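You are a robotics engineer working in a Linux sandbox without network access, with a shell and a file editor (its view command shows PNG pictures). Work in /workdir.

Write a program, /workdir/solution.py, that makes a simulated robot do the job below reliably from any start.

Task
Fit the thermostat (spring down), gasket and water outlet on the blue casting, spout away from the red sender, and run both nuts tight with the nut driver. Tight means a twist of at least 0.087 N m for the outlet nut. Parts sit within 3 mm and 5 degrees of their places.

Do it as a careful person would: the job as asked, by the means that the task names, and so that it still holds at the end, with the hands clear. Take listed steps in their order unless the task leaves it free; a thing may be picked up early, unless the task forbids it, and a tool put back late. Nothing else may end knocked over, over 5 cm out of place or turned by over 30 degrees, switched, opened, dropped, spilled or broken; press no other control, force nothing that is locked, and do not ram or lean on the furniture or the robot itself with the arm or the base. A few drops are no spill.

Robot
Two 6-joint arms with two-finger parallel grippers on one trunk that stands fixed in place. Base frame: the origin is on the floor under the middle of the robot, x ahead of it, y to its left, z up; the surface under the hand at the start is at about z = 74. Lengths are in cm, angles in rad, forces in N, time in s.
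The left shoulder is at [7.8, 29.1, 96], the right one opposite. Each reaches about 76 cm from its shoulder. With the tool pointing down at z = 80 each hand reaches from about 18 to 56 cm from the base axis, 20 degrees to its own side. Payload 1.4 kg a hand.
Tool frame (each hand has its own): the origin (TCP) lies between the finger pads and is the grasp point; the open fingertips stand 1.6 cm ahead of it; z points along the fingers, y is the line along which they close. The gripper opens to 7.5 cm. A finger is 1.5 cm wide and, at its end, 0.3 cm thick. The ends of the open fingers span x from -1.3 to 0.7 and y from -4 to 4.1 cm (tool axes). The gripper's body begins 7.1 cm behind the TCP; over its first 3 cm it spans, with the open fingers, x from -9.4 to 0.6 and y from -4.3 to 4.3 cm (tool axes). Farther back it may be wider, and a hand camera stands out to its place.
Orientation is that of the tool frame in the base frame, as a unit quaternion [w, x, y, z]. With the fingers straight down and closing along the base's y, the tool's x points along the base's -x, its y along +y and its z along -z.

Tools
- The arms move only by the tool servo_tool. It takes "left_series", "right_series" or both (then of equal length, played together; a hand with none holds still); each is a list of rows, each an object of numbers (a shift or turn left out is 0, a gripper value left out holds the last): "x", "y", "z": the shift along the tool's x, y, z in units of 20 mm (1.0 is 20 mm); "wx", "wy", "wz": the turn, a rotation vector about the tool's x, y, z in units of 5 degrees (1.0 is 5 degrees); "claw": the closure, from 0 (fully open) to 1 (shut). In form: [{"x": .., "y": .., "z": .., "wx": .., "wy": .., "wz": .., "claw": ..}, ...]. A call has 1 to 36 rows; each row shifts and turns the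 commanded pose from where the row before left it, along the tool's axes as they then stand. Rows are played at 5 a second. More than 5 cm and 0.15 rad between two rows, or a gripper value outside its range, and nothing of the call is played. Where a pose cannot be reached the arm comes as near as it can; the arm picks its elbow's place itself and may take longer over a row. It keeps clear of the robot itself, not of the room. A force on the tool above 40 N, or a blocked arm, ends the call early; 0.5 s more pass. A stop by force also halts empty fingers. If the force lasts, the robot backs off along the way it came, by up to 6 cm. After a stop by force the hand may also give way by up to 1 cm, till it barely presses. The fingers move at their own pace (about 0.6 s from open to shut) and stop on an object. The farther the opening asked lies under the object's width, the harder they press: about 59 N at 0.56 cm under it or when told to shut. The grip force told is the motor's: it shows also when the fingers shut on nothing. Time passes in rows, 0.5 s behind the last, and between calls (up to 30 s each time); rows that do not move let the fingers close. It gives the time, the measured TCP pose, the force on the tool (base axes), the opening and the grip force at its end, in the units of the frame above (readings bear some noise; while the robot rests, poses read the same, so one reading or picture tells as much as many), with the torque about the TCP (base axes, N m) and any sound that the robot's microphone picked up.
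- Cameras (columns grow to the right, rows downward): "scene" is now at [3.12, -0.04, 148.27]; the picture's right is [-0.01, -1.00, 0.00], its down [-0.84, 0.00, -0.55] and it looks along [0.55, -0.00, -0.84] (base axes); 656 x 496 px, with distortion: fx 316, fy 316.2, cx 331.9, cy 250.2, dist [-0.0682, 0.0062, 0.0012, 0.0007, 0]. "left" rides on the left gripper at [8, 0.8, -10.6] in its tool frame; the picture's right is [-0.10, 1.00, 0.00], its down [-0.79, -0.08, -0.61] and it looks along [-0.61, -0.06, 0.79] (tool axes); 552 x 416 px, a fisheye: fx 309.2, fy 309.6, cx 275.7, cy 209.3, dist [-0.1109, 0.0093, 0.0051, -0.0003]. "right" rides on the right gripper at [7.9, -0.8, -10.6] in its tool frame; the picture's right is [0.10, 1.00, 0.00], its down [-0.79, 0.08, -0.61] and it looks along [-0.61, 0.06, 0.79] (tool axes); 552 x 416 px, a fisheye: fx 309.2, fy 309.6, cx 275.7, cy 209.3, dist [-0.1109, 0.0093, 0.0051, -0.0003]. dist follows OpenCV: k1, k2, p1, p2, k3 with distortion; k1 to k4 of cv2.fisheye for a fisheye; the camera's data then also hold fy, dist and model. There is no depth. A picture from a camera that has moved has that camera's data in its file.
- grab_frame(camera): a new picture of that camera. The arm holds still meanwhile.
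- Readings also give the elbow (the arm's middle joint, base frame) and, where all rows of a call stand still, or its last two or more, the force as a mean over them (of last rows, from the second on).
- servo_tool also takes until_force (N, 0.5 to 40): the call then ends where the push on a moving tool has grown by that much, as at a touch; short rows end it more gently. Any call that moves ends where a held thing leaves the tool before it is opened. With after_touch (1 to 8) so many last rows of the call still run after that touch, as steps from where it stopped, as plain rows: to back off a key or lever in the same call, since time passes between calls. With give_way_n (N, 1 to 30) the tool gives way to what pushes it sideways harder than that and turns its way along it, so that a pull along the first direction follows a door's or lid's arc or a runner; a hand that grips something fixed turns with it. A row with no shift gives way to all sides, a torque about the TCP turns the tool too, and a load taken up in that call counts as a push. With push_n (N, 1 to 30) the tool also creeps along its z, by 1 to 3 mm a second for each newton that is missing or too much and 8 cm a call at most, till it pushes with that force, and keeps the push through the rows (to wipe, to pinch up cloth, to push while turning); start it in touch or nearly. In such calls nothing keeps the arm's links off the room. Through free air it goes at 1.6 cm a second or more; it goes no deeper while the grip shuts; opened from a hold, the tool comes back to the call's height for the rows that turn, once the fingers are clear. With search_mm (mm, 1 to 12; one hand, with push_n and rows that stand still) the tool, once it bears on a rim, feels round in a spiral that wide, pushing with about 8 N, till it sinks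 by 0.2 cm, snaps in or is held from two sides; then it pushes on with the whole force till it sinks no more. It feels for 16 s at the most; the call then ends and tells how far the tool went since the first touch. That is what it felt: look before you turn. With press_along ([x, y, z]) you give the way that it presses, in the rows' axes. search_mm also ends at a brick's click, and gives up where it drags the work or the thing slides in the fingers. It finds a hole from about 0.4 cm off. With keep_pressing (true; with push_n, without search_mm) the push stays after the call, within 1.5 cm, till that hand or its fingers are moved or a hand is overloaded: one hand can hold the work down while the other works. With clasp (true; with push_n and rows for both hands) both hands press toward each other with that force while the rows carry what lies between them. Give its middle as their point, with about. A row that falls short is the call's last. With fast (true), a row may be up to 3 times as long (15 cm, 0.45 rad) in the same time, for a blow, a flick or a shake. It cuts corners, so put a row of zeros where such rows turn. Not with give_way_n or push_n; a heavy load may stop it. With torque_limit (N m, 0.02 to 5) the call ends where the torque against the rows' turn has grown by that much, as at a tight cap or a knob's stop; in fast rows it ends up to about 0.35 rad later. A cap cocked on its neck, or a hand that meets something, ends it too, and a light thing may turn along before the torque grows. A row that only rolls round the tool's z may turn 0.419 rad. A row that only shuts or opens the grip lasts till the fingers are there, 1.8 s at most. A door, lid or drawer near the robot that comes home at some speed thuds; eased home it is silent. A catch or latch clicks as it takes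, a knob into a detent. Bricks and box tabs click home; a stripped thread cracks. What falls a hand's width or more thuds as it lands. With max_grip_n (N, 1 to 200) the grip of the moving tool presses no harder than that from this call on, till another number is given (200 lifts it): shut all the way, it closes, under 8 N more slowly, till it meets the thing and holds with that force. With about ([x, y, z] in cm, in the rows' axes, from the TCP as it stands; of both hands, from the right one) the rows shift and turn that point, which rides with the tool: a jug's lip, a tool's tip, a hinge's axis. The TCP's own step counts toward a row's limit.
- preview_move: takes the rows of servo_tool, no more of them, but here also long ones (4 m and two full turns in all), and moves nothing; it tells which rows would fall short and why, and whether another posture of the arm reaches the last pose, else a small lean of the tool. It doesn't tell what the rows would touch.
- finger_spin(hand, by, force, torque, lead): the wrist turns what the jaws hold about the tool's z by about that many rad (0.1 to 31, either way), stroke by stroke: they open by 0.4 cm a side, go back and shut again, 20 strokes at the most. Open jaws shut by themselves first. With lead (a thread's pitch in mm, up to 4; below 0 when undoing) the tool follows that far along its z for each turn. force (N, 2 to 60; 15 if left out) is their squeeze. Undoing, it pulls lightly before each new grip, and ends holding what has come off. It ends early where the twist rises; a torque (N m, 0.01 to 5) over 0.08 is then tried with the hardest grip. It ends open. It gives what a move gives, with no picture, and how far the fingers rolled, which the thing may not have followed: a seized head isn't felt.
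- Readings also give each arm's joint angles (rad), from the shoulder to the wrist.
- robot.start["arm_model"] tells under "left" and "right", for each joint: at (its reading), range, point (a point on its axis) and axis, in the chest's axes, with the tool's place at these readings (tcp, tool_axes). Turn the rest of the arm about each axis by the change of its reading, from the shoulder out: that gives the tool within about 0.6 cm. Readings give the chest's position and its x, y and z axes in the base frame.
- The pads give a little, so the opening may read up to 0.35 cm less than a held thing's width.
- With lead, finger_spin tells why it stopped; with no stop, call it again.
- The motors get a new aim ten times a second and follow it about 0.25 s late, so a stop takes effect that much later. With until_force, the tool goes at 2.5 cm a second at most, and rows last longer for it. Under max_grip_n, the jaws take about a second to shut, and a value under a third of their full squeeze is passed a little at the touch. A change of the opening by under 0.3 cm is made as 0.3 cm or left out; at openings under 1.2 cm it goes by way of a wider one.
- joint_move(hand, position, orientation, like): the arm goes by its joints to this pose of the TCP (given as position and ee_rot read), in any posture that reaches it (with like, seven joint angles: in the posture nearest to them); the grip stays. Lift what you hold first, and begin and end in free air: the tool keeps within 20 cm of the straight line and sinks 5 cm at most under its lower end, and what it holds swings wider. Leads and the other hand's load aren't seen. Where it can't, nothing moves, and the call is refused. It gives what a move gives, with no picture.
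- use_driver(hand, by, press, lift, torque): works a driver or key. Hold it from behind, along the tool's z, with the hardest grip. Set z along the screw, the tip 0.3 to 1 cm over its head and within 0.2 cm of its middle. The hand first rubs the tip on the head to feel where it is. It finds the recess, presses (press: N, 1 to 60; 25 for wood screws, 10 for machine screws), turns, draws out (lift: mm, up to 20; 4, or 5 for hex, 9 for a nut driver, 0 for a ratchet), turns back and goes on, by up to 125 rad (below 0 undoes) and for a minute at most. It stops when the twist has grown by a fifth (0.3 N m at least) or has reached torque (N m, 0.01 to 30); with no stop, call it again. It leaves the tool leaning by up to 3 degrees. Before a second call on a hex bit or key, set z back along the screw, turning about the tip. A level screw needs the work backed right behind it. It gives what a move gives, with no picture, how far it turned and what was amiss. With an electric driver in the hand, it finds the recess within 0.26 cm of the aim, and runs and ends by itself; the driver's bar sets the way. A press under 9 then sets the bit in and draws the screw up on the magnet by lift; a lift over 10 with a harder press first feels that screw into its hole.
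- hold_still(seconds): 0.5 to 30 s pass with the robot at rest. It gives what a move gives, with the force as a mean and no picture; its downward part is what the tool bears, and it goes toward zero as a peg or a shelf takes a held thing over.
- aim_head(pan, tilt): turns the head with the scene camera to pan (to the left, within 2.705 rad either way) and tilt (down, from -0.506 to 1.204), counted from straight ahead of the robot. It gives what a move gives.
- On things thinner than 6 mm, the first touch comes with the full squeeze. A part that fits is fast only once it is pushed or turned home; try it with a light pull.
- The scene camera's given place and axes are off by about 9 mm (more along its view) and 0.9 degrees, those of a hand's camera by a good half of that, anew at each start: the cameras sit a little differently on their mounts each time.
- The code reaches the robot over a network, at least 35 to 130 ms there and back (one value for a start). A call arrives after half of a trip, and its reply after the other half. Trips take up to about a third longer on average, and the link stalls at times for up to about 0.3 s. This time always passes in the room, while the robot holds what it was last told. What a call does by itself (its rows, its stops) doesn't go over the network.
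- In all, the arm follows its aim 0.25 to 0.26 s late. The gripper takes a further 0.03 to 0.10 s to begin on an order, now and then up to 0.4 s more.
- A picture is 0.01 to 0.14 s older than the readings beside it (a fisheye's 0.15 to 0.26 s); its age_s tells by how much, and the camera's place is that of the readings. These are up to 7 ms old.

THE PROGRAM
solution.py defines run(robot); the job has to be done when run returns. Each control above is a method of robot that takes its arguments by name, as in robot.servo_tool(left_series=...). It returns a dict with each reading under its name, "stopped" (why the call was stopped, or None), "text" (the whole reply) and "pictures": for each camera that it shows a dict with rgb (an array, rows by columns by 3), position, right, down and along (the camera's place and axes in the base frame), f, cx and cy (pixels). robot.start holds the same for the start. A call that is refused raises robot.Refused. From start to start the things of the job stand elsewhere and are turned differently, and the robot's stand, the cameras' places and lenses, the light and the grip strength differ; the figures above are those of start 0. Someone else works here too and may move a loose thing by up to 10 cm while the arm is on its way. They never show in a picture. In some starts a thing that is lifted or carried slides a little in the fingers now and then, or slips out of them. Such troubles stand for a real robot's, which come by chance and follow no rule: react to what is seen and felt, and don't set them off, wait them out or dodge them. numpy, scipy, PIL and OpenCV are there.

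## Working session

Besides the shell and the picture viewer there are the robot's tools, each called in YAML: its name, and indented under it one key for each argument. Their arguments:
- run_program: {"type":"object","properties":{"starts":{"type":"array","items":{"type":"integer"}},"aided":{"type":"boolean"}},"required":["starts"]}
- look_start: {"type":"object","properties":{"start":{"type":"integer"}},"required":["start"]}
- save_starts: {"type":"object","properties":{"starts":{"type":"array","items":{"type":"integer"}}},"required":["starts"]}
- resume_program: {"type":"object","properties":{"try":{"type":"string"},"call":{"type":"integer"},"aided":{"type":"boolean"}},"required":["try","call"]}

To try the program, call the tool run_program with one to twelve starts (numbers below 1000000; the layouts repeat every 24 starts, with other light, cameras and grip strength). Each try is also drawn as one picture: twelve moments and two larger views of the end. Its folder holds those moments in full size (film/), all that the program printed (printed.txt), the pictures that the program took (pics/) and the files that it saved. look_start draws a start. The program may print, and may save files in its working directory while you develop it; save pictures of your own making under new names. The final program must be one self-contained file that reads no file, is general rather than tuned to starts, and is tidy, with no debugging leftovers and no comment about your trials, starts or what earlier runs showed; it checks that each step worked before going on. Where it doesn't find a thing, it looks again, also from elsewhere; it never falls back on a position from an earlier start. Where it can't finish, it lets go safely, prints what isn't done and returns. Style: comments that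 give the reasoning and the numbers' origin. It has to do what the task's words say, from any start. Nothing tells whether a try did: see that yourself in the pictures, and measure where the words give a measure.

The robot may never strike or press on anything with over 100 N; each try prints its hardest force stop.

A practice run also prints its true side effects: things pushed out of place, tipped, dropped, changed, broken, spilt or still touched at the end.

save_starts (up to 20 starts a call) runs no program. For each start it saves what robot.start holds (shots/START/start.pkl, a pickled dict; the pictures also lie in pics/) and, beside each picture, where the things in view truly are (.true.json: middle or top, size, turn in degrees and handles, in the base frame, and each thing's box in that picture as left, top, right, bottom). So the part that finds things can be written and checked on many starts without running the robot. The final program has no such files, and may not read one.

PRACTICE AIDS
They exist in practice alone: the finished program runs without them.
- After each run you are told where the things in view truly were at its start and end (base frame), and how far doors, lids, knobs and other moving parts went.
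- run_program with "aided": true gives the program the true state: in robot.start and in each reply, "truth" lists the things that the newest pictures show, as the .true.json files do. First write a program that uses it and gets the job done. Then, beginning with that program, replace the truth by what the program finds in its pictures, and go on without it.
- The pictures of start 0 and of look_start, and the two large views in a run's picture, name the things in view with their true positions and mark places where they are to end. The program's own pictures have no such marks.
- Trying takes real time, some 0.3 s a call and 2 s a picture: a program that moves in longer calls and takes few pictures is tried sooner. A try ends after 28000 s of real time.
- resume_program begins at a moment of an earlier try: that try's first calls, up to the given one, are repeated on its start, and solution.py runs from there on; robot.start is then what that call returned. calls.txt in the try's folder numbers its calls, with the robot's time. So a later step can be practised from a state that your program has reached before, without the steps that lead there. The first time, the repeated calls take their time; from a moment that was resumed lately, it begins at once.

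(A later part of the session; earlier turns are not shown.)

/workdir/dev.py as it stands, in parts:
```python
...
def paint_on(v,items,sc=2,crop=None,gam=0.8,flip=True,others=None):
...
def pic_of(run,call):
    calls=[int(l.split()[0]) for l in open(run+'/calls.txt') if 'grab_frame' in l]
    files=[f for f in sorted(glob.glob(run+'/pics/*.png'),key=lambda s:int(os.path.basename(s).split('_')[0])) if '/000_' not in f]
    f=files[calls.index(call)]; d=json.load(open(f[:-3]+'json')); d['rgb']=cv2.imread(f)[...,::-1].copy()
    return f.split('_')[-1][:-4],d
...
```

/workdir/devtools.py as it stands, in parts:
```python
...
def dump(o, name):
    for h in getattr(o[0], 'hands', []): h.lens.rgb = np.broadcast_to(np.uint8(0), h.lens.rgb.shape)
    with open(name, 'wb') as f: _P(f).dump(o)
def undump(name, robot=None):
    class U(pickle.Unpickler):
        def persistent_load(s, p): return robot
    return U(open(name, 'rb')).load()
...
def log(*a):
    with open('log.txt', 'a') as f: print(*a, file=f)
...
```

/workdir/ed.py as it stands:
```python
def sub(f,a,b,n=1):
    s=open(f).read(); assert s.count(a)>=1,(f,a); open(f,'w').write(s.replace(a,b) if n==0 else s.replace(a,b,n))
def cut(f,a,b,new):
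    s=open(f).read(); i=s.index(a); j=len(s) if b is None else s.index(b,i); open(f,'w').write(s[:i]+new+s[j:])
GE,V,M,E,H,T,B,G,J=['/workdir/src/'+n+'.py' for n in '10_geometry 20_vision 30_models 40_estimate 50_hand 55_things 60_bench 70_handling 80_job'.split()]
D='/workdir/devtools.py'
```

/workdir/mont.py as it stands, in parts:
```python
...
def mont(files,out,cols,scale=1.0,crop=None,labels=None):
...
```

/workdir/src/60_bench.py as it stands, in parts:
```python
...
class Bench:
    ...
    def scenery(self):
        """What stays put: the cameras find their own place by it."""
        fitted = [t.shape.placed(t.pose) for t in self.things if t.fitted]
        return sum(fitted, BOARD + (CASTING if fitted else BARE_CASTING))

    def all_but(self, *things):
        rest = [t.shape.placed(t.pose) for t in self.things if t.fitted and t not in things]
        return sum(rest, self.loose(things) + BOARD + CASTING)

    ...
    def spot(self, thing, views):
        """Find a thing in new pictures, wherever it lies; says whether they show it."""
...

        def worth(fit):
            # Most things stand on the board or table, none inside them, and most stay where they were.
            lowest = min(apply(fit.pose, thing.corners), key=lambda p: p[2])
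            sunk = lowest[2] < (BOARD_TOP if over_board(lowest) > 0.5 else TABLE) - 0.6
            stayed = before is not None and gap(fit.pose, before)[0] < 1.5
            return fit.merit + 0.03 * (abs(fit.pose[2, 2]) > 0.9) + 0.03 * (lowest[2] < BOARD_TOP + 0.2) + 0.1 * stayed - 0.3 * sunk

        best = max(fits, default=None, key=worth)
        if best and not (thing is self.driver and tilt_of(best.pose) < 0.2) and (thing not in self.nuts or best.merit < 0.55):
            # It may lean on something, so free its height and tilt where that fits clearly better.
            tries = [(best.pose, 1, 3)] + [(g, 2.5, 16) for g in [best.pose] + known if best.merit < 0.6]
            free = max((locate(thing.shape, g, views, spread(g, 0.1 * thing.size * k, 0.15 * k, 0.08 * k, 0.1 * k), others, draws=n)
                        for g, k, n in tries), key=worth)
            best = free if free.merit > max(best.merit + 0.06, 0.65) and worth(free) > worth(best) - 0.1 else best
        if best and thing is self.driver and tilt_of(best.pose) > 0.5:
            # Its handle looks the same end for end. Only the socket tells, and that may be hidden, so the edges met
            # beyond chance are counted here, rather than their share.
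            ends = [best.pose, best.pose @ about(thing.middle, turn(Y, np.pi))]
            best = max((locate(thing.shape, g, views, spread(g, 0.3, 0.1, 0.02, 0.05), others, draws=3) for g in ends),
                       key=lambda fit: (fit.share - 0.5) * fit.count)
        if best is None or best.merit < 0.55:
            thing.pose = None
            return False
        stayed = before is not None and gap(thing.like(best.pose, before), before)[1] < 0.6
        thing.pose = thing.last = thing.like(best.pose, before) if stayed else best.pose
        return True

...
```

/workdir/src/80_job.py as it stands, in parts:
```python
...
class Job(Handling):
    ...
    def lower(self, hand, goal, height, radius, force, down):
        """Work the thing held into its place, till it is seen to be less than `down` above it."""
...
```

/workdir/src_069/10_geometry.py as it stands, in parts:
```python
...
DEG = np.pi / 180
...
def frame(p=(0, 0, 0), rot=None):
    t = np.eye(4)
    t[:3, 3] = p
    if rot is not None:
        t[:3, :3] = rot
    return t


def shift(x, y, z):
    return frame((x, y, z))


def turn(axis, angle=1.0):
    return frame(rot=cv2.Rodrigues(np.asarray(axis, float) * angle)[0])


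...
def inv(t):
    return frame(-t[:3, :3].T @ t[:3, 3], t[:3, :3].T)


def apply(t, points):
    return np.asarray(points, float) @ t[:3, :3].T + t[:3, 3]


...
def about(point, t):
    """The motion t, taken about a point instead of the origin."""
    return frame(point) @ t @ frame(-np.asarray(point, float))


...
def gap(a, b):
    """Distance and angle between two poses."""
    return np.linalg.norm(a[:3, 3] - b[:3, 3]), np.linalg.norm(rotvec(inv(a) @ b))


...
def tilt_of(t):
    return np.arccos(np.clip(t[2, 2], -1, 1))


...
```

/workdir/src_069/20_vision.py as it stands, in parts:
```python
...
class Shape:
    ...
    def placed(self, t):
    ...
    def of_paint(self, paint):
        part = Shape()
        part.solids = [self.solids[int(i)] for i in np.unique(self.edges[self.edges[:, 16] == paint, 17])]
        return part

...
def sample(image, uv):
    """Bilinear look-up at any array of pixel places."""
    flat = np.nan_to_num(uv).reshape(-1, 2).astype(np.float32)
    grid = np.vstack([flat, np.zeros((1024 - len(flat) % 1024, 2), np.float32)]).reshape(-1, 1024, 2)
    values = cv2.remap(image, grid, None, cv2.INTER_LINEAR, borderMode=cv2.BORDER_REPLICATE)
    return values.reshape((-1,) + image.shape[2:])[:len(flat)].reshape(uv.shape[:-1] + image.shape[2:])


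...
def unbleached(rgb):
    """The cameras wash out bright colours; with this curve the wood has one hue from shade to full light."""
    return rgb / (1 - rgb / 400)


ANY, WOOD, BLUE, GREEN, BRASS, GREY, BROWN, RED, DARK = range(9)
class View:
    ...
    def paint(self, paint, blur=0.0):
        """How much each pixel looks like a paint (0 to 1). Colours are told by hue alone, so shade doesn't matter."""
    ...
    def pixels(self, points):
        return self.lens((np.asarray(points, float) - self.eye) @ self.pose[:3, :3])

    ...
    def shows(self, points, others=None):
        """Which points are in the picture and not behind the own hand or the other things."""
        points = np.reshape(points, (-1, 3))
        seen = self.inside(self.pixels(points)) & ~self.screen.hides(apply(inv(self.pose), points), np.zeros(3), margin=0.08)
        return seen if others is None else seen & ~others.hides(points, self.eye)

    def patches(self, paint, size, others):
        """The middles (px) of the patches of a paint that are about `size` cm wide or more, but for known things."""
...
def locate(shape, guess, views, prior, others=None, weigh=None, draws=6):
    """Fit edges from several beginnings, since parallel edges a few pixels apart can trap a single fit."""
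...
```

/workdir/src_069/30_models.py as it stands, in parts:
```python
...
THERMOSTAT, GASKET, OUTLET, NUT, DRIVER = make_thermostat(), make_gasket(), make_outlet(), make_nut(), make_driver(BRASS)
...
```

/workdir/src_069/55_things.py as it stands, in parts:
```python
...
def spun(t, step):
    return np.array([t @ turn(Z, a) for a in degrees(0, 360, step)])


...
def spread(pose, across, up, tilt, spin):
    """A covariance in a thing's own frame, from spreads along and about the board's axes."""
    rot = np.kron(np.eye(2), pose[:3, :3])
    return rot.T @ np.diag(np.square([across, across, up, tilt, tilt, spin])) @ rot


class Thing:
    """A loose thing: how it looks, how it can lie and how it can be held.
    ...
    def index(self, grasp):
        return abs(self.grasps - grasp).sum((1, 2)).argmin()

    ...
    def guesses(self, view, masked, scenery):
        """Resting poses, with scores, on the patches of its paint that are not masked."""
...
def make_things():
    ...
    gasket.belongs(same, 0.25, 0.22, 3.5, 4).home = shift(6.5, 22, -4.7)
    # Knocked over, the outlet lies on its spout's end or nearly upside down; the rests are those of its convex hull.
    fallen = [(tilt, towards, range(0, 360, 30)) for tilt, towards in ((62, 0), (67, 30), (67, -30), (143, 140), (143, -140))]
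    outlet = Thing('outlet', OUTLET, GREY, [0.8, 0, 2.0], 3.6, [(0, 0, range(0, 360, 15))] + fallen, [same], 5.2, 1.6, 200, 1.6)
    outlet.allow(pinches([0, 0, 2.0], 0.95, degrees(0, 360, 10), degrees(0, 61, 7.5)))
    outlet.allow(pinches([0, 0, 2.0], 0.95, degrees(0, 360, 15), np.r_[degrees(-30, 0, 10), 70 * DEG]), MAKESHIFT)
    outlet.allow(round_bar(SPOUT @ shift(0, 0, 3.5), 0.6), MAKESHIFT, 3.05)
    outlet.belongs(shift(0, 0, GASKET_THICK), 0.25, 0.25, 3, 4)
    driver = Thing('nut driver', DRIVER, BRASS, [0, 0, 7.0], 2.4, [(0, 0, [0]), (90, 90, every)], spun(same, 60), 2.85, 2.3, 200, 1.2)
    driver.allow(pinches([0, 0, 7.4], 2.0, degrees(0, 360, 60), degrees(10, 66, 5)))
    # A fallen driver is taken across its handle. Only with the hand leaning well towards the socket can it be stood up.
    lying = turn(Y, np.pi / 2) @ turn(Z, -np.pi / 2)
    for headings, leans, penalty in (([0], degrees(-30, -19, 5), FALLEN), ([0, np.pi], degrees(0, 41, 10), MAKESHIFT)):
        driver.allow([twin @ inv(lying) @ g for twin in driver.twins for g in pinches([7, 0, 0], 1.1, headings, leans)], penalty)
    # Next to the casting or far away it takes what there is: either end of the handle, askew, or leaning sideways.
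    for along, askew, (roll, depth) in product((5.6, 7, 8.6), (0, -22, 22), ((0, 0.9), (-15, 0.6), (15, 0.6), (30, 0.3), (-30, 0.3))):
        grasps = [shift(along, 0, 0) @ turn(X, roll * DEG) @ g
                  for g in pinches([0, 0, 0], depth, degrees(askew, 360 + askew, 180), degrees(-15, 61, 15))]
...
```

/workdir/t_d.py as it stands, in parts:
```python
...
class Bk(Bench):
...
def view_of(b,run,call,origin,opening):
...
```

View /workdir/m.png

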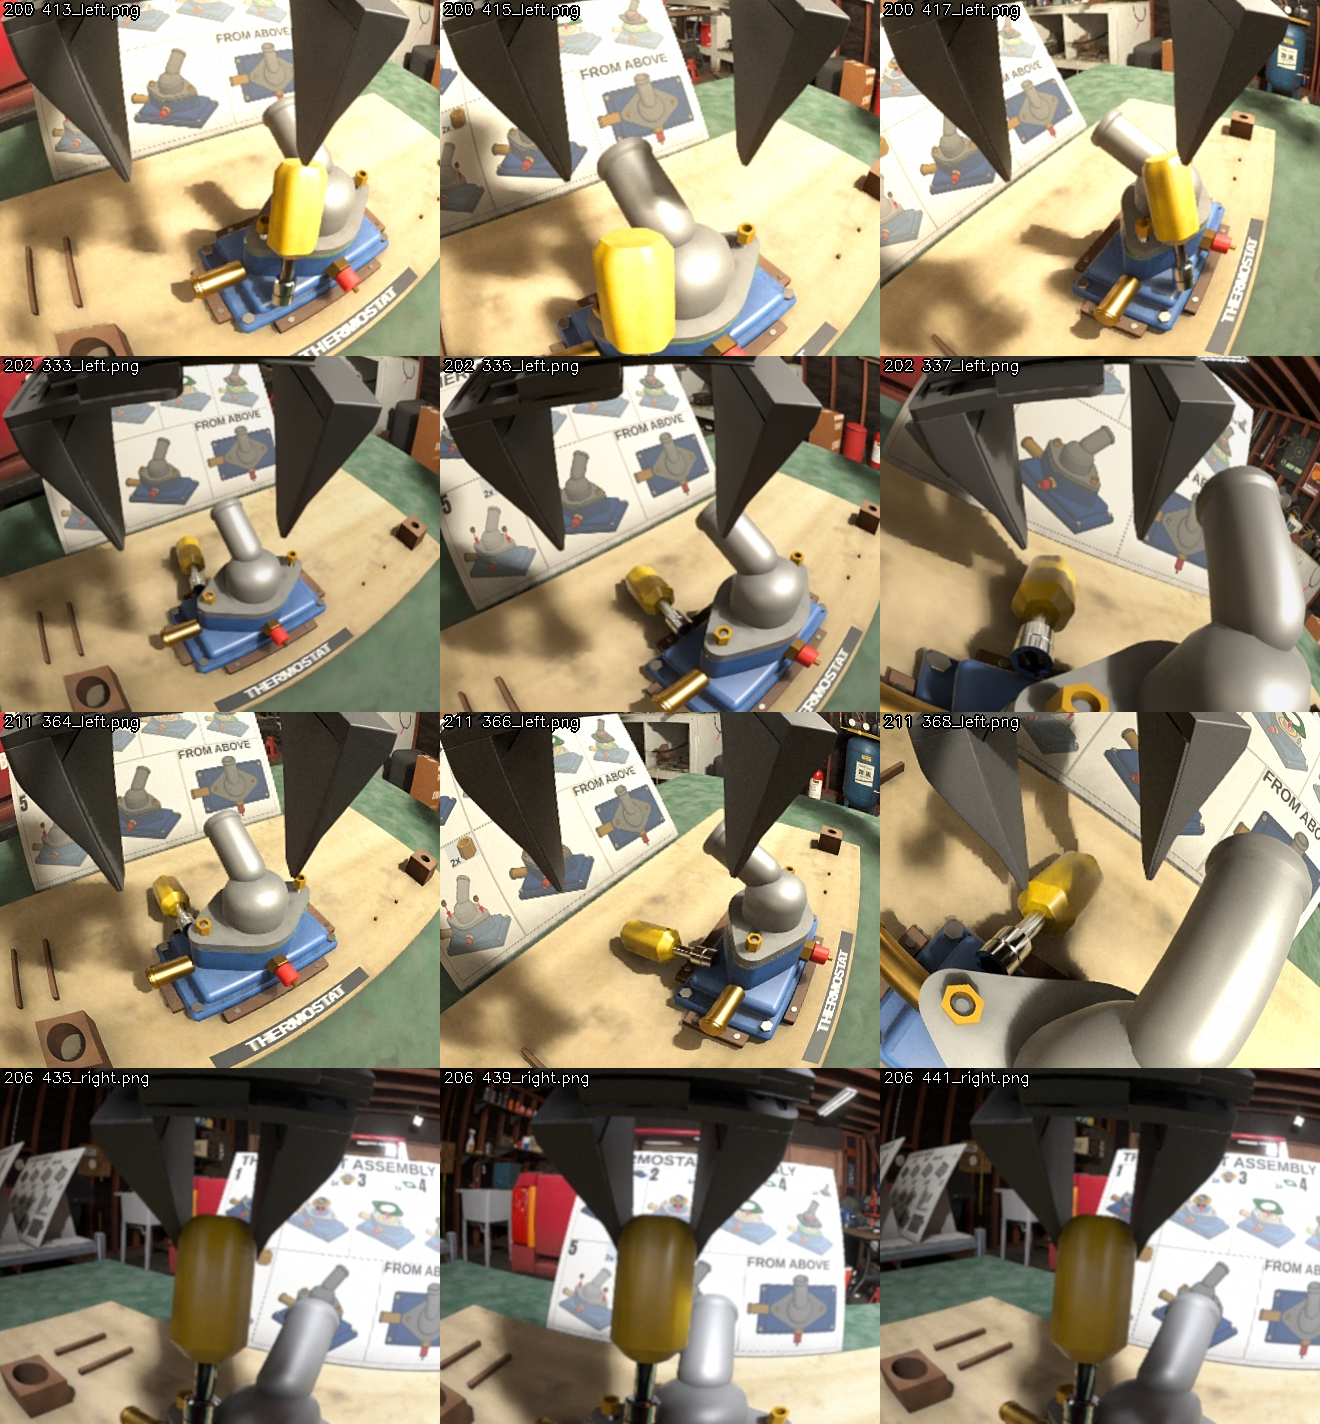

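```bash
cd /workdir; cat > t_e.py <<'EOF'
from t_d import *
import re
def build():
    b=Bk(); data=[]
    for run in sorted(glob.glob('runs/070_*')):
        job,_,origin=undump(run+'/ck_0.pkl')
        lines=open(run+'/log.txt').read().split('TESTDROP',1)[1].splitlines()
        last=''; n={}
        for l in lines:
            m=re.match(r'\[(\d+)\]  spot nut driver (None|\[.*?\] y\S+ t\S+)  true \[(.*?)\] y\S+ t(\d+)',l)
            if m:
                c=np.array(m[3].split(),float); key=tuple(c); n[key]=n.get(key,0)+1
                if int(m[4])>4 and n[key]<=6:
                    call=int(m[1]); op=5.15 if 'plan' in last or 'held' in last else 7.5
                    try: v=view_of(b,run,call,origin,op)
                    except ValueError: continue
                    h=job.hands[pic_of(run,call)[0]=='right']
                    v.balance=np.median(h.casts,axis=0).astype(np.float32); v.maps={}; v.__dict__.pop('slopes',None)
                    print(run,call,m[2],c,m[4],'%.2f'%v.fit.share,flush=True)
                    if v.fit.share>0.6:
                        v.rgb=v.rgb.astype(np.uint8); data.append((run[-3:],call,v,c,int(m[4])))
            if 'TEXT' not in l and 'look' not in l.lower(): last=l
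    dump((data,),'drops.pkl')
if __name__=='__main__': build()
EOF
time python t_e.py 2>&1 | tail -100 | cut -c1-120
```

```text
runs/070_start202 290 [ 4.13  3.92 -2.63] y-109 t101.8 [ 8.4  2.9 -3.2] 103 0.78
runs/070_start202 292 [ 3.84  4.14 -2.1 ] y-102 t102.9 [ 8.4  2.9 -3.2] 103 0.41
runs/070_start203 185 None [-21.4  -3.1  -5.6] 90 0.81
runs/070_start203 187 None [-21.4  -3.1  -5.6] 90 0.78
runs/070_start203 189 [-25.79  -5.47  -5.36] y-62 t89.9 [-21.4  -3.1  -5.6] 90 0.77
runs/070_start203 191 [-25.69  -5.58  -5.43] y-61 t90.6 [-21.4  -3.1  -5.6] 90 0.80
runs/070_start203 193 [-25.8   -5.56  -5.42] y-64 t89.8 [-21.4  -3.1  -5.6] 90 1.00
runs/070_start203 248 None [-28.9  -2.2  -5.6] 90 0.81
runs/070_start203 250 None [-28.9  -2.2  -5.6] 90 0.77
runs/070_start203 252 None [-28.9  -2.2  -5.6] 90 0.77
runs/070_start203 254 [-33.02  -5.14  -5.36] y-57 t90.6 [-28.9  -2.2  -5.6] 90 0.76
runs/070_start203 256 [-33.26  -4.76  -5.38] y-60 t90.1 [-28.9  -2.2  -5.6] 90 0.82
runs/070_start203 260 [-33.38  -4.64  -5.36] y-60 t89.9 [-28.9  -2.2  -5.6] 90 0.00
runs/070_start203 281 [-15.97  -2.06  -5.45] y14 t89.7 [-16.9   2.5  -5.6] 90 0.48
runs/070_start203 284 [-15.76  -2.24  -5.45] y15 t89.2 [-16.9   2.5  -5.6] 90 0.81
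runs/070_start204 305 [-1.3  -4.05 -3.85] y114 t90.1 [-6.2 -6.2 -3. ] 106 0.78
runs/070_start204 307 [-1.31 -4.37 -3.75] y111 t88.9 [-6.2 -6.2 -3. ] 106 0.78
runs/070_start204 311 [-1.59 -4.26 -3.88] y113 t91.2 [-6.2 -6.2 -3. ] 106 0.58
runs/070_start204 316 [-1.65 -4.37 -3.9 ] y112 t92.2 [-6.2 -6.2 -3. ] 106 0.62
runs/070_start204 340 [-17.71  -1.6   -5.33] y-148 t91.4 [-15.   -5.8  -5.6] 90 0.65
runs/070_start204 343 [-17.68  -1.58  -5.41] y-150 t90.3 [-15.   -5.8  -5.6] 90 0.77
runs/070_start204 361 [-21.43   4.67  -5.47] y-145 t91.5 [-18.6   0.6  -5.6] 90 0.80
runs/070_start204 364 [-21.36   4.71  -5.53] y-145 t90.5 [-18.6   0.6  -5.6] 90 0.74
runs/070_start204 367 [-21.42   4.77  -5.51] y-145 t89.9 [-18.6   0.6  -5.6] 90 0.72
runs/070_start204 436 None [ 6.5 -5.  -3. ] 106 0.80
runs/070_start204 438 [ 2.74 -2.71 -3.87] y-110 t90.7 [ 6.5 -5.  -3. ] 106 0.82
runs/070_start204 440 [ 2.08 -2.45 -3.89] y-109 t91.4 [ 6.5 -5.  -3. ] 106 0.86
runs/070_start204 442 None [ 6.5 -5.  -3. ] 106 0.69
runs/070_start204 447 [ 2.26 -4.68 -3.87] y-93 t89.8 [ 6.5 -5.  -3. ] 106 0.80
runs/070_start204 449 [ 1.94 -4.26 -2.44] y-98 t101.7 [ 6.5 -5.  -3. ] 106 0.87
runs/070_start204 471 [-16.42  -1.88  -5.5 ] y-16 t90.3 [-15.    3.1  -5.6] 90 0.66
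runs/070_start204 474 [-16.47  -1.66  -5.48] y-16 t89.4 [-15.    3.1  -5.6] 90 0.67
runs/070_start205 207 [ -0.11 -20.4   -3.88] y-67 t89.9 [  4.6 -18.3  -4.1] 90 0.81
runs/070_start205 209 [  0.21 -20.34  -4.03] y-66 t91.5 [  4.6 -18.3  -4.1] 90 0.76
runs/070_start205 211 [  0.17 -20.56  -3.97] y-62 t90.6 [  4.6 -18.3  -4.1] 90 0.74
runs/070_start205 232 [-16.02  -8.2   -5.4 ] y32 t90.9 [-18.6  -3.9  -5.6] 90 0.86
runs/070_start205 234 [-16.16  -8.11  -5.41] y29 t90.2 [-18.6  -3.9  -5.6] 90 0.75
runs/070_start205 395 [ 1.18  8.54 -3.92] y-36 t91.0 [ 4.2 12.5 -4.1] 90 0.80
runs/070_start205 397 [ 1.47  8.45 -4.  ] y-34 t92.1 [ 4.2 12.5 -4.1] 90 0.80
runs/070_start205 399 [ 1.51  8.41 -3.9 ] y-33 t91.1 [ 4.2 12.5 -4.1] 90 0.77
runs/070_start205 420 [-16.22   4.17  -5.27] y-167 t91.2 [-14.9  -0.6  -5.6] 90 0.66
runs/070_start205 423 [-16.16   4.12  -5.42] y-167 t92.2 [-14.9  -0.6  -5.6] 90 0.64
runs/070_start206 223 [ -9.19 -30.69  -5.41] y171 t91.2 [-10.2 -35.4  -5.1] 97 0.76
runs/070_start206 225 [ -9.22 -30.65  -5.34] y171 t90.3 [-10.2 -35.4  -5.1] 97 0.73
runs/070_start206 227 [ -9.46 -30.57  -5.28] y164 t90.2 [-10.2 -35.4  -5.1] 97 0.95
runs/070_start207 352 None [-25.8  14.   -5.6] 90 0.81
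runs/070_start207 354 None [-25.8  14.   -5.6] 90 0.78
runs/070_start207 356 None [-25.8  14.   -5.6] 90 0.79
runs/070_start207 358 None [-25.8  14.   -5.6] 90 0.82
runs/070_start207 360 None [-25.8  14.   -5.6] 90 0.81
runs/070_start207 363 None [-25.8  14.   -5.6] 90 0.88
runs/070_start207 433 [ -2.29 -30.05  -3.89] y-54 t90.4 [  1.7 -26.8  -2.9] 107 0.85
runs/070_start207 435 [ -1.93 -30.09  -2.49] y-41 t100.7 [  1.7 -26.8  -2.9] 107 0.87
runs/070_start207 437 [ -1.53 -29.    -1.54] y-50 t115.6 [  1.7 -26.8  -2.9] 107 0.87
runs/070_start207 442 [ -2.2  -29.42  -1.3 ] y-57 t107.7 [  1.7 -26.8  -2.9] 107 0.91
runs/070_start207 465 [-16.13 -12.18  -5.42] y31 t90.3 [-18.6  -7.8  -5.6] 90 0.86
runs/070_start207 467 [-16.23 -11.99  -5.39] y25 t90.6 [-18.6  -7.8  -5.6] 90 0.84
runs/070_start208 185 None [-29.4   3.7  -5.6] 90 0.79
runs/070_start208 187 None [-29.4   3.7  -5.6] 90 0.79
runs/070_start208 189 [-30.33   8.5   -5.36] y-170 t90.0 [-29.4   3.7  -5.6] 90 0.76
runs/070_start208 192 [-30.26   8.47  -5.37] y-170 t89.9 [-29.4   3.7  -5.6] 90 0.80
runs/070_start208 195 [-30.68   8.77  -5.41] y-170 t88.7 [-29.4   3.7  -5.6] 90 0.79
runs/070_start208 216 [-15.87   4.1   -5.41] y-168 t90.5 [-14.7  -0.8  -5.6] 90 0.70
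runs/070_start208 219 [-15.94   4.03  -5.46] y-167 t90.4 [-14.7  -0.8  -5.6] 90 0.74
runs/070_start208 243 None [-25.  -34.   -5.6] 90 0.83
runs/070_start208 245 None [-25.  -34.   -5.6] 90 0.77
runs/070_start208 247 [-29.15 -36.54  -5.38] y-58 t90.5 [-25.  -34.   -5.6] 90 0.77
runs/070_start208 249 [-29.16 -36.49  -5.4 ] y-59 t90.8 [-25.  -34.   -5.6] 90 0.78
runs/070_start208 251 [-29.45 -36.63  -5.4 ] y-58 t90.5 [-25.  -34.   -5.6] 90 0.00
runs/070_start209 220 [  0.74 -10.75  -4.67] y110 t87.2 [ -4.  -12.5  -4.1] 90 0.86
runs/070_start209 222 [  0.74 -10.75  -4.28] y110 t89.8 [ -4.  -12.5  -4.1] 90 0.86
runs/070_start209 224 [  0.6  -10.79  -4.05] y109 t90.5 [ -4.  -12.5  -4.1] 90 0.81
runs/070_start209 245 [-15.77  -4.18  -5.56] y-166 t89.8 [-14.6  -8.7  -5.6] 90 0.86
runs/070_start209 248 [-15.84  -3.95  -5.61] y-166 t89.9 [-14.6  -8.7  -5.6] 90 0.77
runs/070_start209 269 [ -2.75 -28.82  -3.79] y-99 t93.9 [  2.  -29.4  -2.9] 108 0.87
runs/070_start209 271 [ -3.25 -28.95  -3.85] y-95 t89.8 [  2.  -29.4  -2.9] 108 0.93
runs/070_start209 273 [ -3.06 -28.83  -3.81] y-95 t91.0 [  2.  -29.4  -2.9] 108 0.85
runs/070_start209 289 [ -4.1  -29.24  -3.85] y-96 t89.9 [  1.2 -29.8  -2.8] 110 0.83
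runs/070_start209 291 [ -3.68 -28.04  -3.89] y-104 t91.0 [  1.2 -29.8  -2.8] 110 0.90
runs/070_start209 293 None [  1.2 -29.8  -2.8] 110 0.91
runs/070_start209 295 [ -4.06 -29.13  -3.85] y-97 t89.9 [  1.2 -29.8  -2.8] 110 0.84
runs/070_start209 297 [ -3.68 -27.81  -3.84] y-106 t90.5 [  1.2 -29.8  -2.8] 110 0.90
runs/070_start209 299 [ -3.3  -28.81  -3.89] y-100 t92.7 [  1.2 -29.8  -2.8] 110 0.90
runs/070_start209 330 [-15.85 -14.35  -5.38] y8 t90.8 [-16.4  -9.4  -5.6] 90 0.80
runs/070_start209 332 [-15.86 -14.26  -5.4 ] y9 t90.6 [-16.4  -9.4  -5.6] 90 0.74
runs/070_start210 178 [-5.51  3.39 -5.34] y96 t90.0 [-10.6   3.3  -4.2] 109 0.80
runs/070_start210 180 [-5.45  3.55 -5.28] y97 t89.7 [-10.6   3.3  -4.2] 109 0.73
runs/070_start210 183 [-5.93  4.67 -3.77] y106 t97.7 [-10.6   3.3  -4.2] 109 0.71
runs/070_start210 187 [-5.91  4.66 -3.61] y111 t100.9 [-10.6   3.3  -4.2] 109 0.80
runs/070_start210 208 [  0.34 -28.36  -3.92] y-123 t90.4 [  4.5 -31.1  -4.1] 90 0.84
runs/070_start210 210 [  0.44 -28.38  -4.01] y-123 t91.3 [  4.5 -31.1  -4.1] 90 0.89
runs/070_start210 212 [  0.36 -28.44  -3.99] y-123 t90.2 [  4.5 -31.1  -4.1] 90 0.88
runs/070_start210 233 [-16.17 -12.14  -5.36] y14 t90.6 [-17.2  -7.3  -5.6] 90 0.86
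runs/070_start210 235 [-16.27 -12.01  -5.31] y14 t89.5 [-17.2  -7.3  -5.6] 90 0.81
runs/070_start211 306 [ 2.5   4.03 -3.85] y-91 t93.2 [ 7.3  4.3 -3. ] 105 0.87
runs/070_start211 308 [ 2.41  4.2  -3.87] y-92 t91.5 [ 7.3  4.3 -3. ] 105 0.83
runs/070_start211 310 None [ 7.3  4.3 -3. ] 105 0.45
runs/070_start211 312 [ 2.25  4.41 -3.88] y-93 t90.6 [ 7.3  4.3 -3. ] 105 0.86
runs/070_start211 314 [ 2.22  3.4  -3.88] y-86 t90.4 [ 7.3  4.3 -3. ] 105 0.83
runs/070_start211 316 None [ 7.3  4.3 -3. ] 105 0.40
real	5m17.869s
user	5m27.122s
sys	0m0.871s
```

```bash
cd /workdir; cat > t_f.py <<'EOF'
from t_d import *
cv2.setNumThreads(1)
data,=undump('drops.pkl')
part=int(sys.argv[1]); mode=sys.argv[2]
b=Bk(); b.driver.last=shift(0,4.6,3)
groups={}
for d in data: groups.setdefault((d[0],tuple(d[3])),[]).append(d)
for gi,(key,ds) in enumerate(groups.items()):
    if gi%2!=part: continue
    if (mode=='lean')!=(abs(ds[0][4]-90)>2): continue
    out=[]; t0=time.time()
    for st,call,v,c,tilt in ds:
        v.rgb=v.rgb.astype(np.float32)
        b.driver.pose=None
        vis=v.shows(c,b.scenery()).all()
        if b.spot(b.driver,[v]):
            p=b.driver.pose; out.append('%d:%.1f/%+.0f'%(call,np.linalg.norm(apply(p,[0,0,4.9])-c),tilt_of(p)/DEG-tilt))
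        else: out.append('%d:%s'%(call,'MISS' if vis else '-'))
        v.maps={}; v.__dict__.pop('slopes',None); v.rgb=v.rgb.astype(np.uint8)
    print(key[0],ds[0][3],ds[0][4],' '.join(out),'%.1fs'%((time.time()-t0)/len(ds)),flush=True)
EOF
cat > f.sh <<'EOF'
export OMP_NUM_THREADS=1 OPENBLAS_NUM_THREADS=1
python t_f.py 0 $1 > f0.txt & python t_f.py 1 $1 > f1.txt; wait; cat f0.txt f1.txt | sort
EOF
time sh f.sh lean
```

```text
200 [-2.1  3.8  2.1] 26 217:MISS 219:MISS 221:16.1/+64 223:MISS 228:- 1.3s
201 [-10.5   0.8  -4.2] 108 295:1.5/-17 297:1.5/-18 300:MISS 304:1.2/-16 1.4s
201 [-6.1 14.5 -2.8] 108 330:1.2/-17 332:1.9/-18 334:1.2/-17 336:MISS 341:MISS 343:1.3/-17 1.1s
202 [ 8.4  2.9 -3.2] 103 288:0.9/-12 290:1.2/-9 2.6s
204 [ 6.5 -5.  -3. ] 106 436:1.4/-15 438:1.4/-15 440:1.4/-15 442:MISS 447:1.1/-16 449:1.7/-15 1.4s
204 [-6.2 -6.2 -3. ] 106 305:1.0/-15 307:0.9/-16 316:1.0/-13 1.0s
206 [-10.2 -35.4  -5.1] 97 223:0.5/-6 225:0.6/-5 227:0.2/-8 0.9s
207 [  1.7 -26.8  -2.9] 107 433:1.1/-17 435:1.3/-16 437:1.5/-15 442:MISS 2.6s
209 [  1.2 -29.8  -2.8] 110 289:1.1/-20 291:1.3/-19 293:MISS 295:1.1/-20 297:1.4/-18 299:MISS 2.2s
209 [  2.  -29.4  -2.9] 108 269:1.2/-15 271:2.0/-7 273:1.1/-16 1.9s
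210 [-10.6   3.3  -4.2] 109 178:1.2/-19 180:1.3/-19 183:MISS 187:1.0/-17 1.3s
211 [ 7.3  4.3 -3. ] 105 306:1.1/-12 308:1.4/-11 312:1.6/-8 314:1.3/-13 1.3s
real	0m49.891s
user	1m15.263s
sys	0m1.457s
```

```bash
cd /workdir; python - <<'EOF'
from ed import *
s=open('src/60_bench.py').read()
a=s.index("        best = max(fits, default=None, key=worth)\n")
b=s.index("        if best is None or best.merit < 0.55:")
new='''        def loosened(pose, k, draws):
            """A fit that may also rise and tilt, about the thing's middle."""
            middle = frame(thing.middle)
            fit = locate(thing.shape.placed(inv(middle)), pose @ middle, views,
                         spread(pose, 0.1 * thing.size * k, 0.15 * k, 0.08 * k, 0.1 * k), others, draws=draws)
            fit.pose = fit.pose @ inv(middle)
            return fit

        best = max(fits, default=None, key=worth)
        in_holder = best and thing is self.driver and gap(best.pose, thing.home)[0] < 1.5
        if best and not in_holder and (thing not in self.nuts or best.merit < 0.55):
            # It may lean on something, so free its height and tilt where that fits clearly better.
            tries = [(best.pose, 1, 3)] + [(g, 2.5, 16) for g in [best.pose] + known if best.merit < 0.6 + 0.15 * (thing is self.driver)]
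            free = max((loosened(*args) for args in tries), key=worth)
            best = free if free.merit > max(best.merit + 0.06, 0.65) and worth(free) > worth(best) - 0.1 else best
        if best and thing is self.driver and tilt_of(best.pose) > 1:
            # Its handle looks the same end for end. Only the socket tells, and that may be hidden, so the edges met
            # beyond chance are counted here, rather than their share.
            ends = [best.pose, best.pose @ about(thing.middle, turn(Y, np.pi))]
            best = max((loosened(g, 0.5, 3) for g in ends), key=lambda fit: (fit.share - 0.5) * fit.count)
'''
open('src/60_bench.py','w').write(s[:a]+new+s[b:])
sub(T,"""    driver = Thing('nut driver', DRIVER, BRASS, [0, 0, 7.0], 2.4, [(0, 0, [0]), (90, 90, every)], spun(same, 60), 2.85, 2.3, 200, 1.2)
""","""    # The driver stands, lies on its handle, or has its socket up on the casting or a block.
    driver = Thing('nut driver', DRIVER, BRASS, [0, 0, 7.0], 2.4, [(0, 0, [0]), (90, 90, every), (106, 90, every)],
                   spun(same, 60), 2.85, 2.3, 200, 1.2)
""")
EOF
grep -n "\.ways\|\.rests" src/*.py; time sh f.sh lean
```

```text
src/55_things.py:54:        self.rests = [self.laid(turn(Z, a * DEG) @ turn(Y, tilt * DEG) @ turn(Z, -towards * DEG))
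src/55_things.py:56:        ways = (np.array(self.rests)[:, None] @ self.twins).reshape(-1, 4, 4)
src/55_things.py:57:        self.ways = ways[np.unique(ways[:, 2, :3].round(2) + 0.0, axis=0, return_index=True)[1]]      # whatever the heading
src/55_things.py:104:        middles = np.array([apply(rest, self.middle) for rest in self.rests])
src/55_things.py:112:                              for rest, middle in zip(self.rests, middles) if middle[2].round(2) == height]
src/70_handling.py:30:        lying = thing.ways[(thing.ways[:, 2, :3] @ thing.pose[2, :3]).argmax()]
src/70_handling.py:32:        base = thing.rests[0]
src/70_handling.py:278:        ways = thing.ways[thing.ways[:, 2, :3] @ hand.load[2, :3] > -0.4]
200 [-2.1  3.8  2.1] 26 217:MISS 219:MISS 221:0.5/+46 223:MISS 228:- 2.0s
201 [-10.5   0.8  -4.2] 108 295:1.0/-5 297:0.1/+1 300:0.1/+0 304:0.1/-3 1.9s
201 [-6.1 14.5 -2.8] 108 330:0.1/-1 332:1.9/-18 334:0.9/-12 336:0.2/+1 341:0.1/+1 343:0.9/-7 2.0s
202 [ 8.4  2.9 -3.2] 103 288:0.1/+1 290:0.1/+0 3.2s
204 [ 6.5 -5.  -3. ] 106 436:0.3/+0 438:0.3/+0 440:0.4/+0 442:0.2/+0 447:0.3/+0 449:0.4/+0 1.0s
204 [-6.2 -6.2 -3. ] 106 305:0.2/-0 307:0.2/-0 316:0.2/+1 1.5s
206 [-10.2 -35.4  -5.1] 97 223:0.2/-1 225:0.5/-6 227:0.3/-5 2.3s
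207 [  1.7 -26.8  -2.9] 107 433:1.1/-17 435:0.7/-1 437:0.3/+1 442:0.1/+1 2.5s
209 [  1.2 -29.8  -2.8] 110 289:0.4/-1 291:0.1/-1 293:MISS 295:0.3/-2 297:1.2/-19 299:0.3/-0 2.3s
209 [  2.  -29.4  -2.9] 108 269:0.2/-0 271:0.1/-0 273:0.1/+0 2.8s
210 [-10.6   3.3  -4.2] 109 178:0.0/-1 180:0.4/+0 183:0.1/-0 187:0.1/-0 1.1s
211 [ 7.3  4.3 -3. ] 105 306:0.9/-11 308:0.2/+1 312:0.4/+1 314:0.5/-1 1.9s
real	0m52.495s
user	1m32.534s
sys	0m0.689s
```

```bash
cd /workdir; cat > t_g.py <<'EOF'
from t_d import *
data,=undump('drops.pkl')
b=Bk(); ims=[]
for st,call,v,c,tilt in data:
    if st=='200':
        v.rgb=v.rgb.astype(np.float32)
        o=b.all_but(b.driver); m=o.of_paint(BRASS)
        print(call,v.patches(BRASS,2.4,m), v.pixels(c))
        g=sorted(b.driver.guesses(v,m,o),key=lambda g:-g[0])[:5]
        for s,p in g: print('   %.2f'%s,apply(p,[0,0,4.9]),tilt_of(p)/DEG)
        ims+= [paint_on(v,[(DRIVER,p) for s,p in g[:1]],sc=1), cv2.cvtColor((255*v.paint(BRASS)).astype(np.uint8)[::-1,::-1],cv2.COLOR_GRAY2BGR)]
mont(ims,'m.png',4,0.8)
EOF
python t_g.py
```

```text
217 [array([299.78, 190.94]), array([299.18, 177.51]), array([290.79, 146.13])] [284.85 152.76]
   0.34 [ 4.74  2.63 -3.86] 90.0
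   0.34 [ 4.89  2.44 -3.86] 90.0
   0.33 [ 8.69  1.2  -3.86] 90.0
   0.32 [ 4.65  2.64 -3.26] 90.0
   0.32 [ 4.22  2.83 -2.71] 90.0
219 [array([328.17, 265.06]), array([326.49, 217.74])] [322.14 222.96]
   0.68 [-2.23  3.71  1.9 ] 0.0
   0.54 [-2.67  3.88  2.77] 106.0
   0.52 [-4.13  4.55  4.9 ] 0.0
   0.51 [-2.32  4.25  2.77] 106.0
   0.49 [-2.98  4.    2.49] 90.0
221 [array([426.17, 201.61])] [414.2  175.69]
   0.68 [1.46 2.56 3.62] 106.0
   0.61 [1.73 2.46 2.49] 90.0
   0.60 [-2.46  3.9   2.49] 90.0
   0.56 [-3.05  3.94  3.62] 106.0
   0.49 [-0.77  3.01  3.62] 106.0
223 [array([283.78, 147.56]), array([274.53, 102.82])] [266.02 107.62]
   0.35 [ 3.51  1.3  -2.73] 106.0
   0.34 [ 3.34  1.65 -2.13] 106.0
   0.34 [ 2.97  1.97 -1.58] 106.0
   0.34 [-1.39  3.85  1.9 ] 0.0
   0.34 [ 6.79 -1.66 -3.86] 90.0
228 [] [328.42 320.64]
```

View /workdir/m.png

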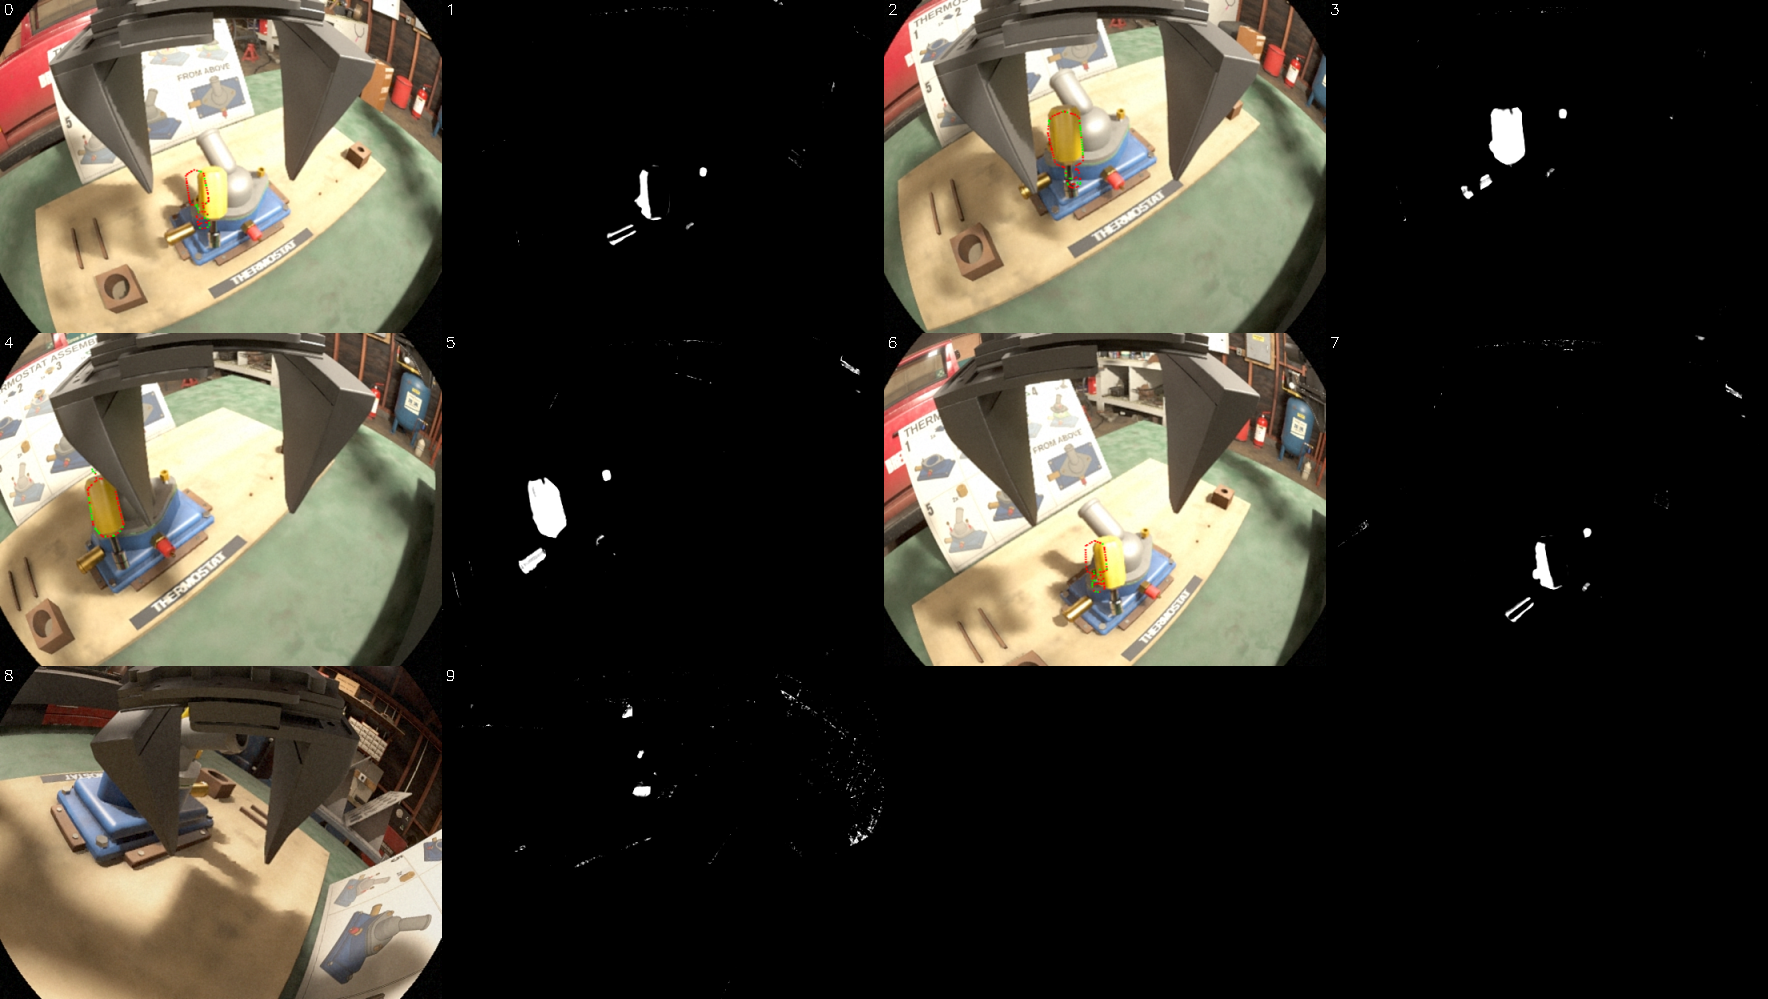

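```bash
cd /workdir; cat > t_h.py <<'EOF'
from t_d import *
data,=undump('drops.pkl')
for st,call,v,c,tilt in data:
    if st=='200' and call in (217,223):
        v.rgb=v.rgb.astype(np.float32)
        uv=v.pixels(c+np.array([.9,0,2]))
        print(call,v.balance)
        for du in range(-20,21,4):
            p=sample(v.rgb,(uv+[du,0])[None])[0]; r,g,b_=unbleached(p)*v.balance; t=r+g+b_+8
            print('  ',p.round(),'%.2f %.2f'%((r-g)/t,(g-b_)/t))
EOF
python t_h.py
```

```text
217 [0.93 1.04 1.11]
   [255. 255. 130.] -0.05 0.32
   [255. 255. 151.] -0.05 0.28
   [255. 255. 146.] -0.05 0.29
   [255. 255. 137.] -0.05 0.31
   [255. 255. 141.] -0.05 0.30
   [255. 255. 124.] -0.05 0.34
   [250. 211.  49.] 0.13 0.35
   [169. 117.   4.] 0.22 0.37
   [157. 114.  38.] 0.16 0.26
   [141. 109.  70.] 0.10 0.14
   [127.  97.  61.] 0.10 0.14
223 [0.93 1.04 1.11]
   [255. 254. 135.] -0.05 0.31
   [255. 255. 137.] -0.05 0.31
   [255. 255. 126.] -0.05 0.33
   [255. 255. 135.] -0.05 0.31
   [255. 254. 130.] -0.05 0.32
   [255. 230.  73.] 0.07 0.35
   [196. 141.   4.] 0.22 0.37
   [167. 116.  11.] 0.21 0.35
   [148. 103.  24.] 0.18 0.29
   [72. 56. 42.] 0.07 0.08
   [106.  82.  55.] 0.08 0.12
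```

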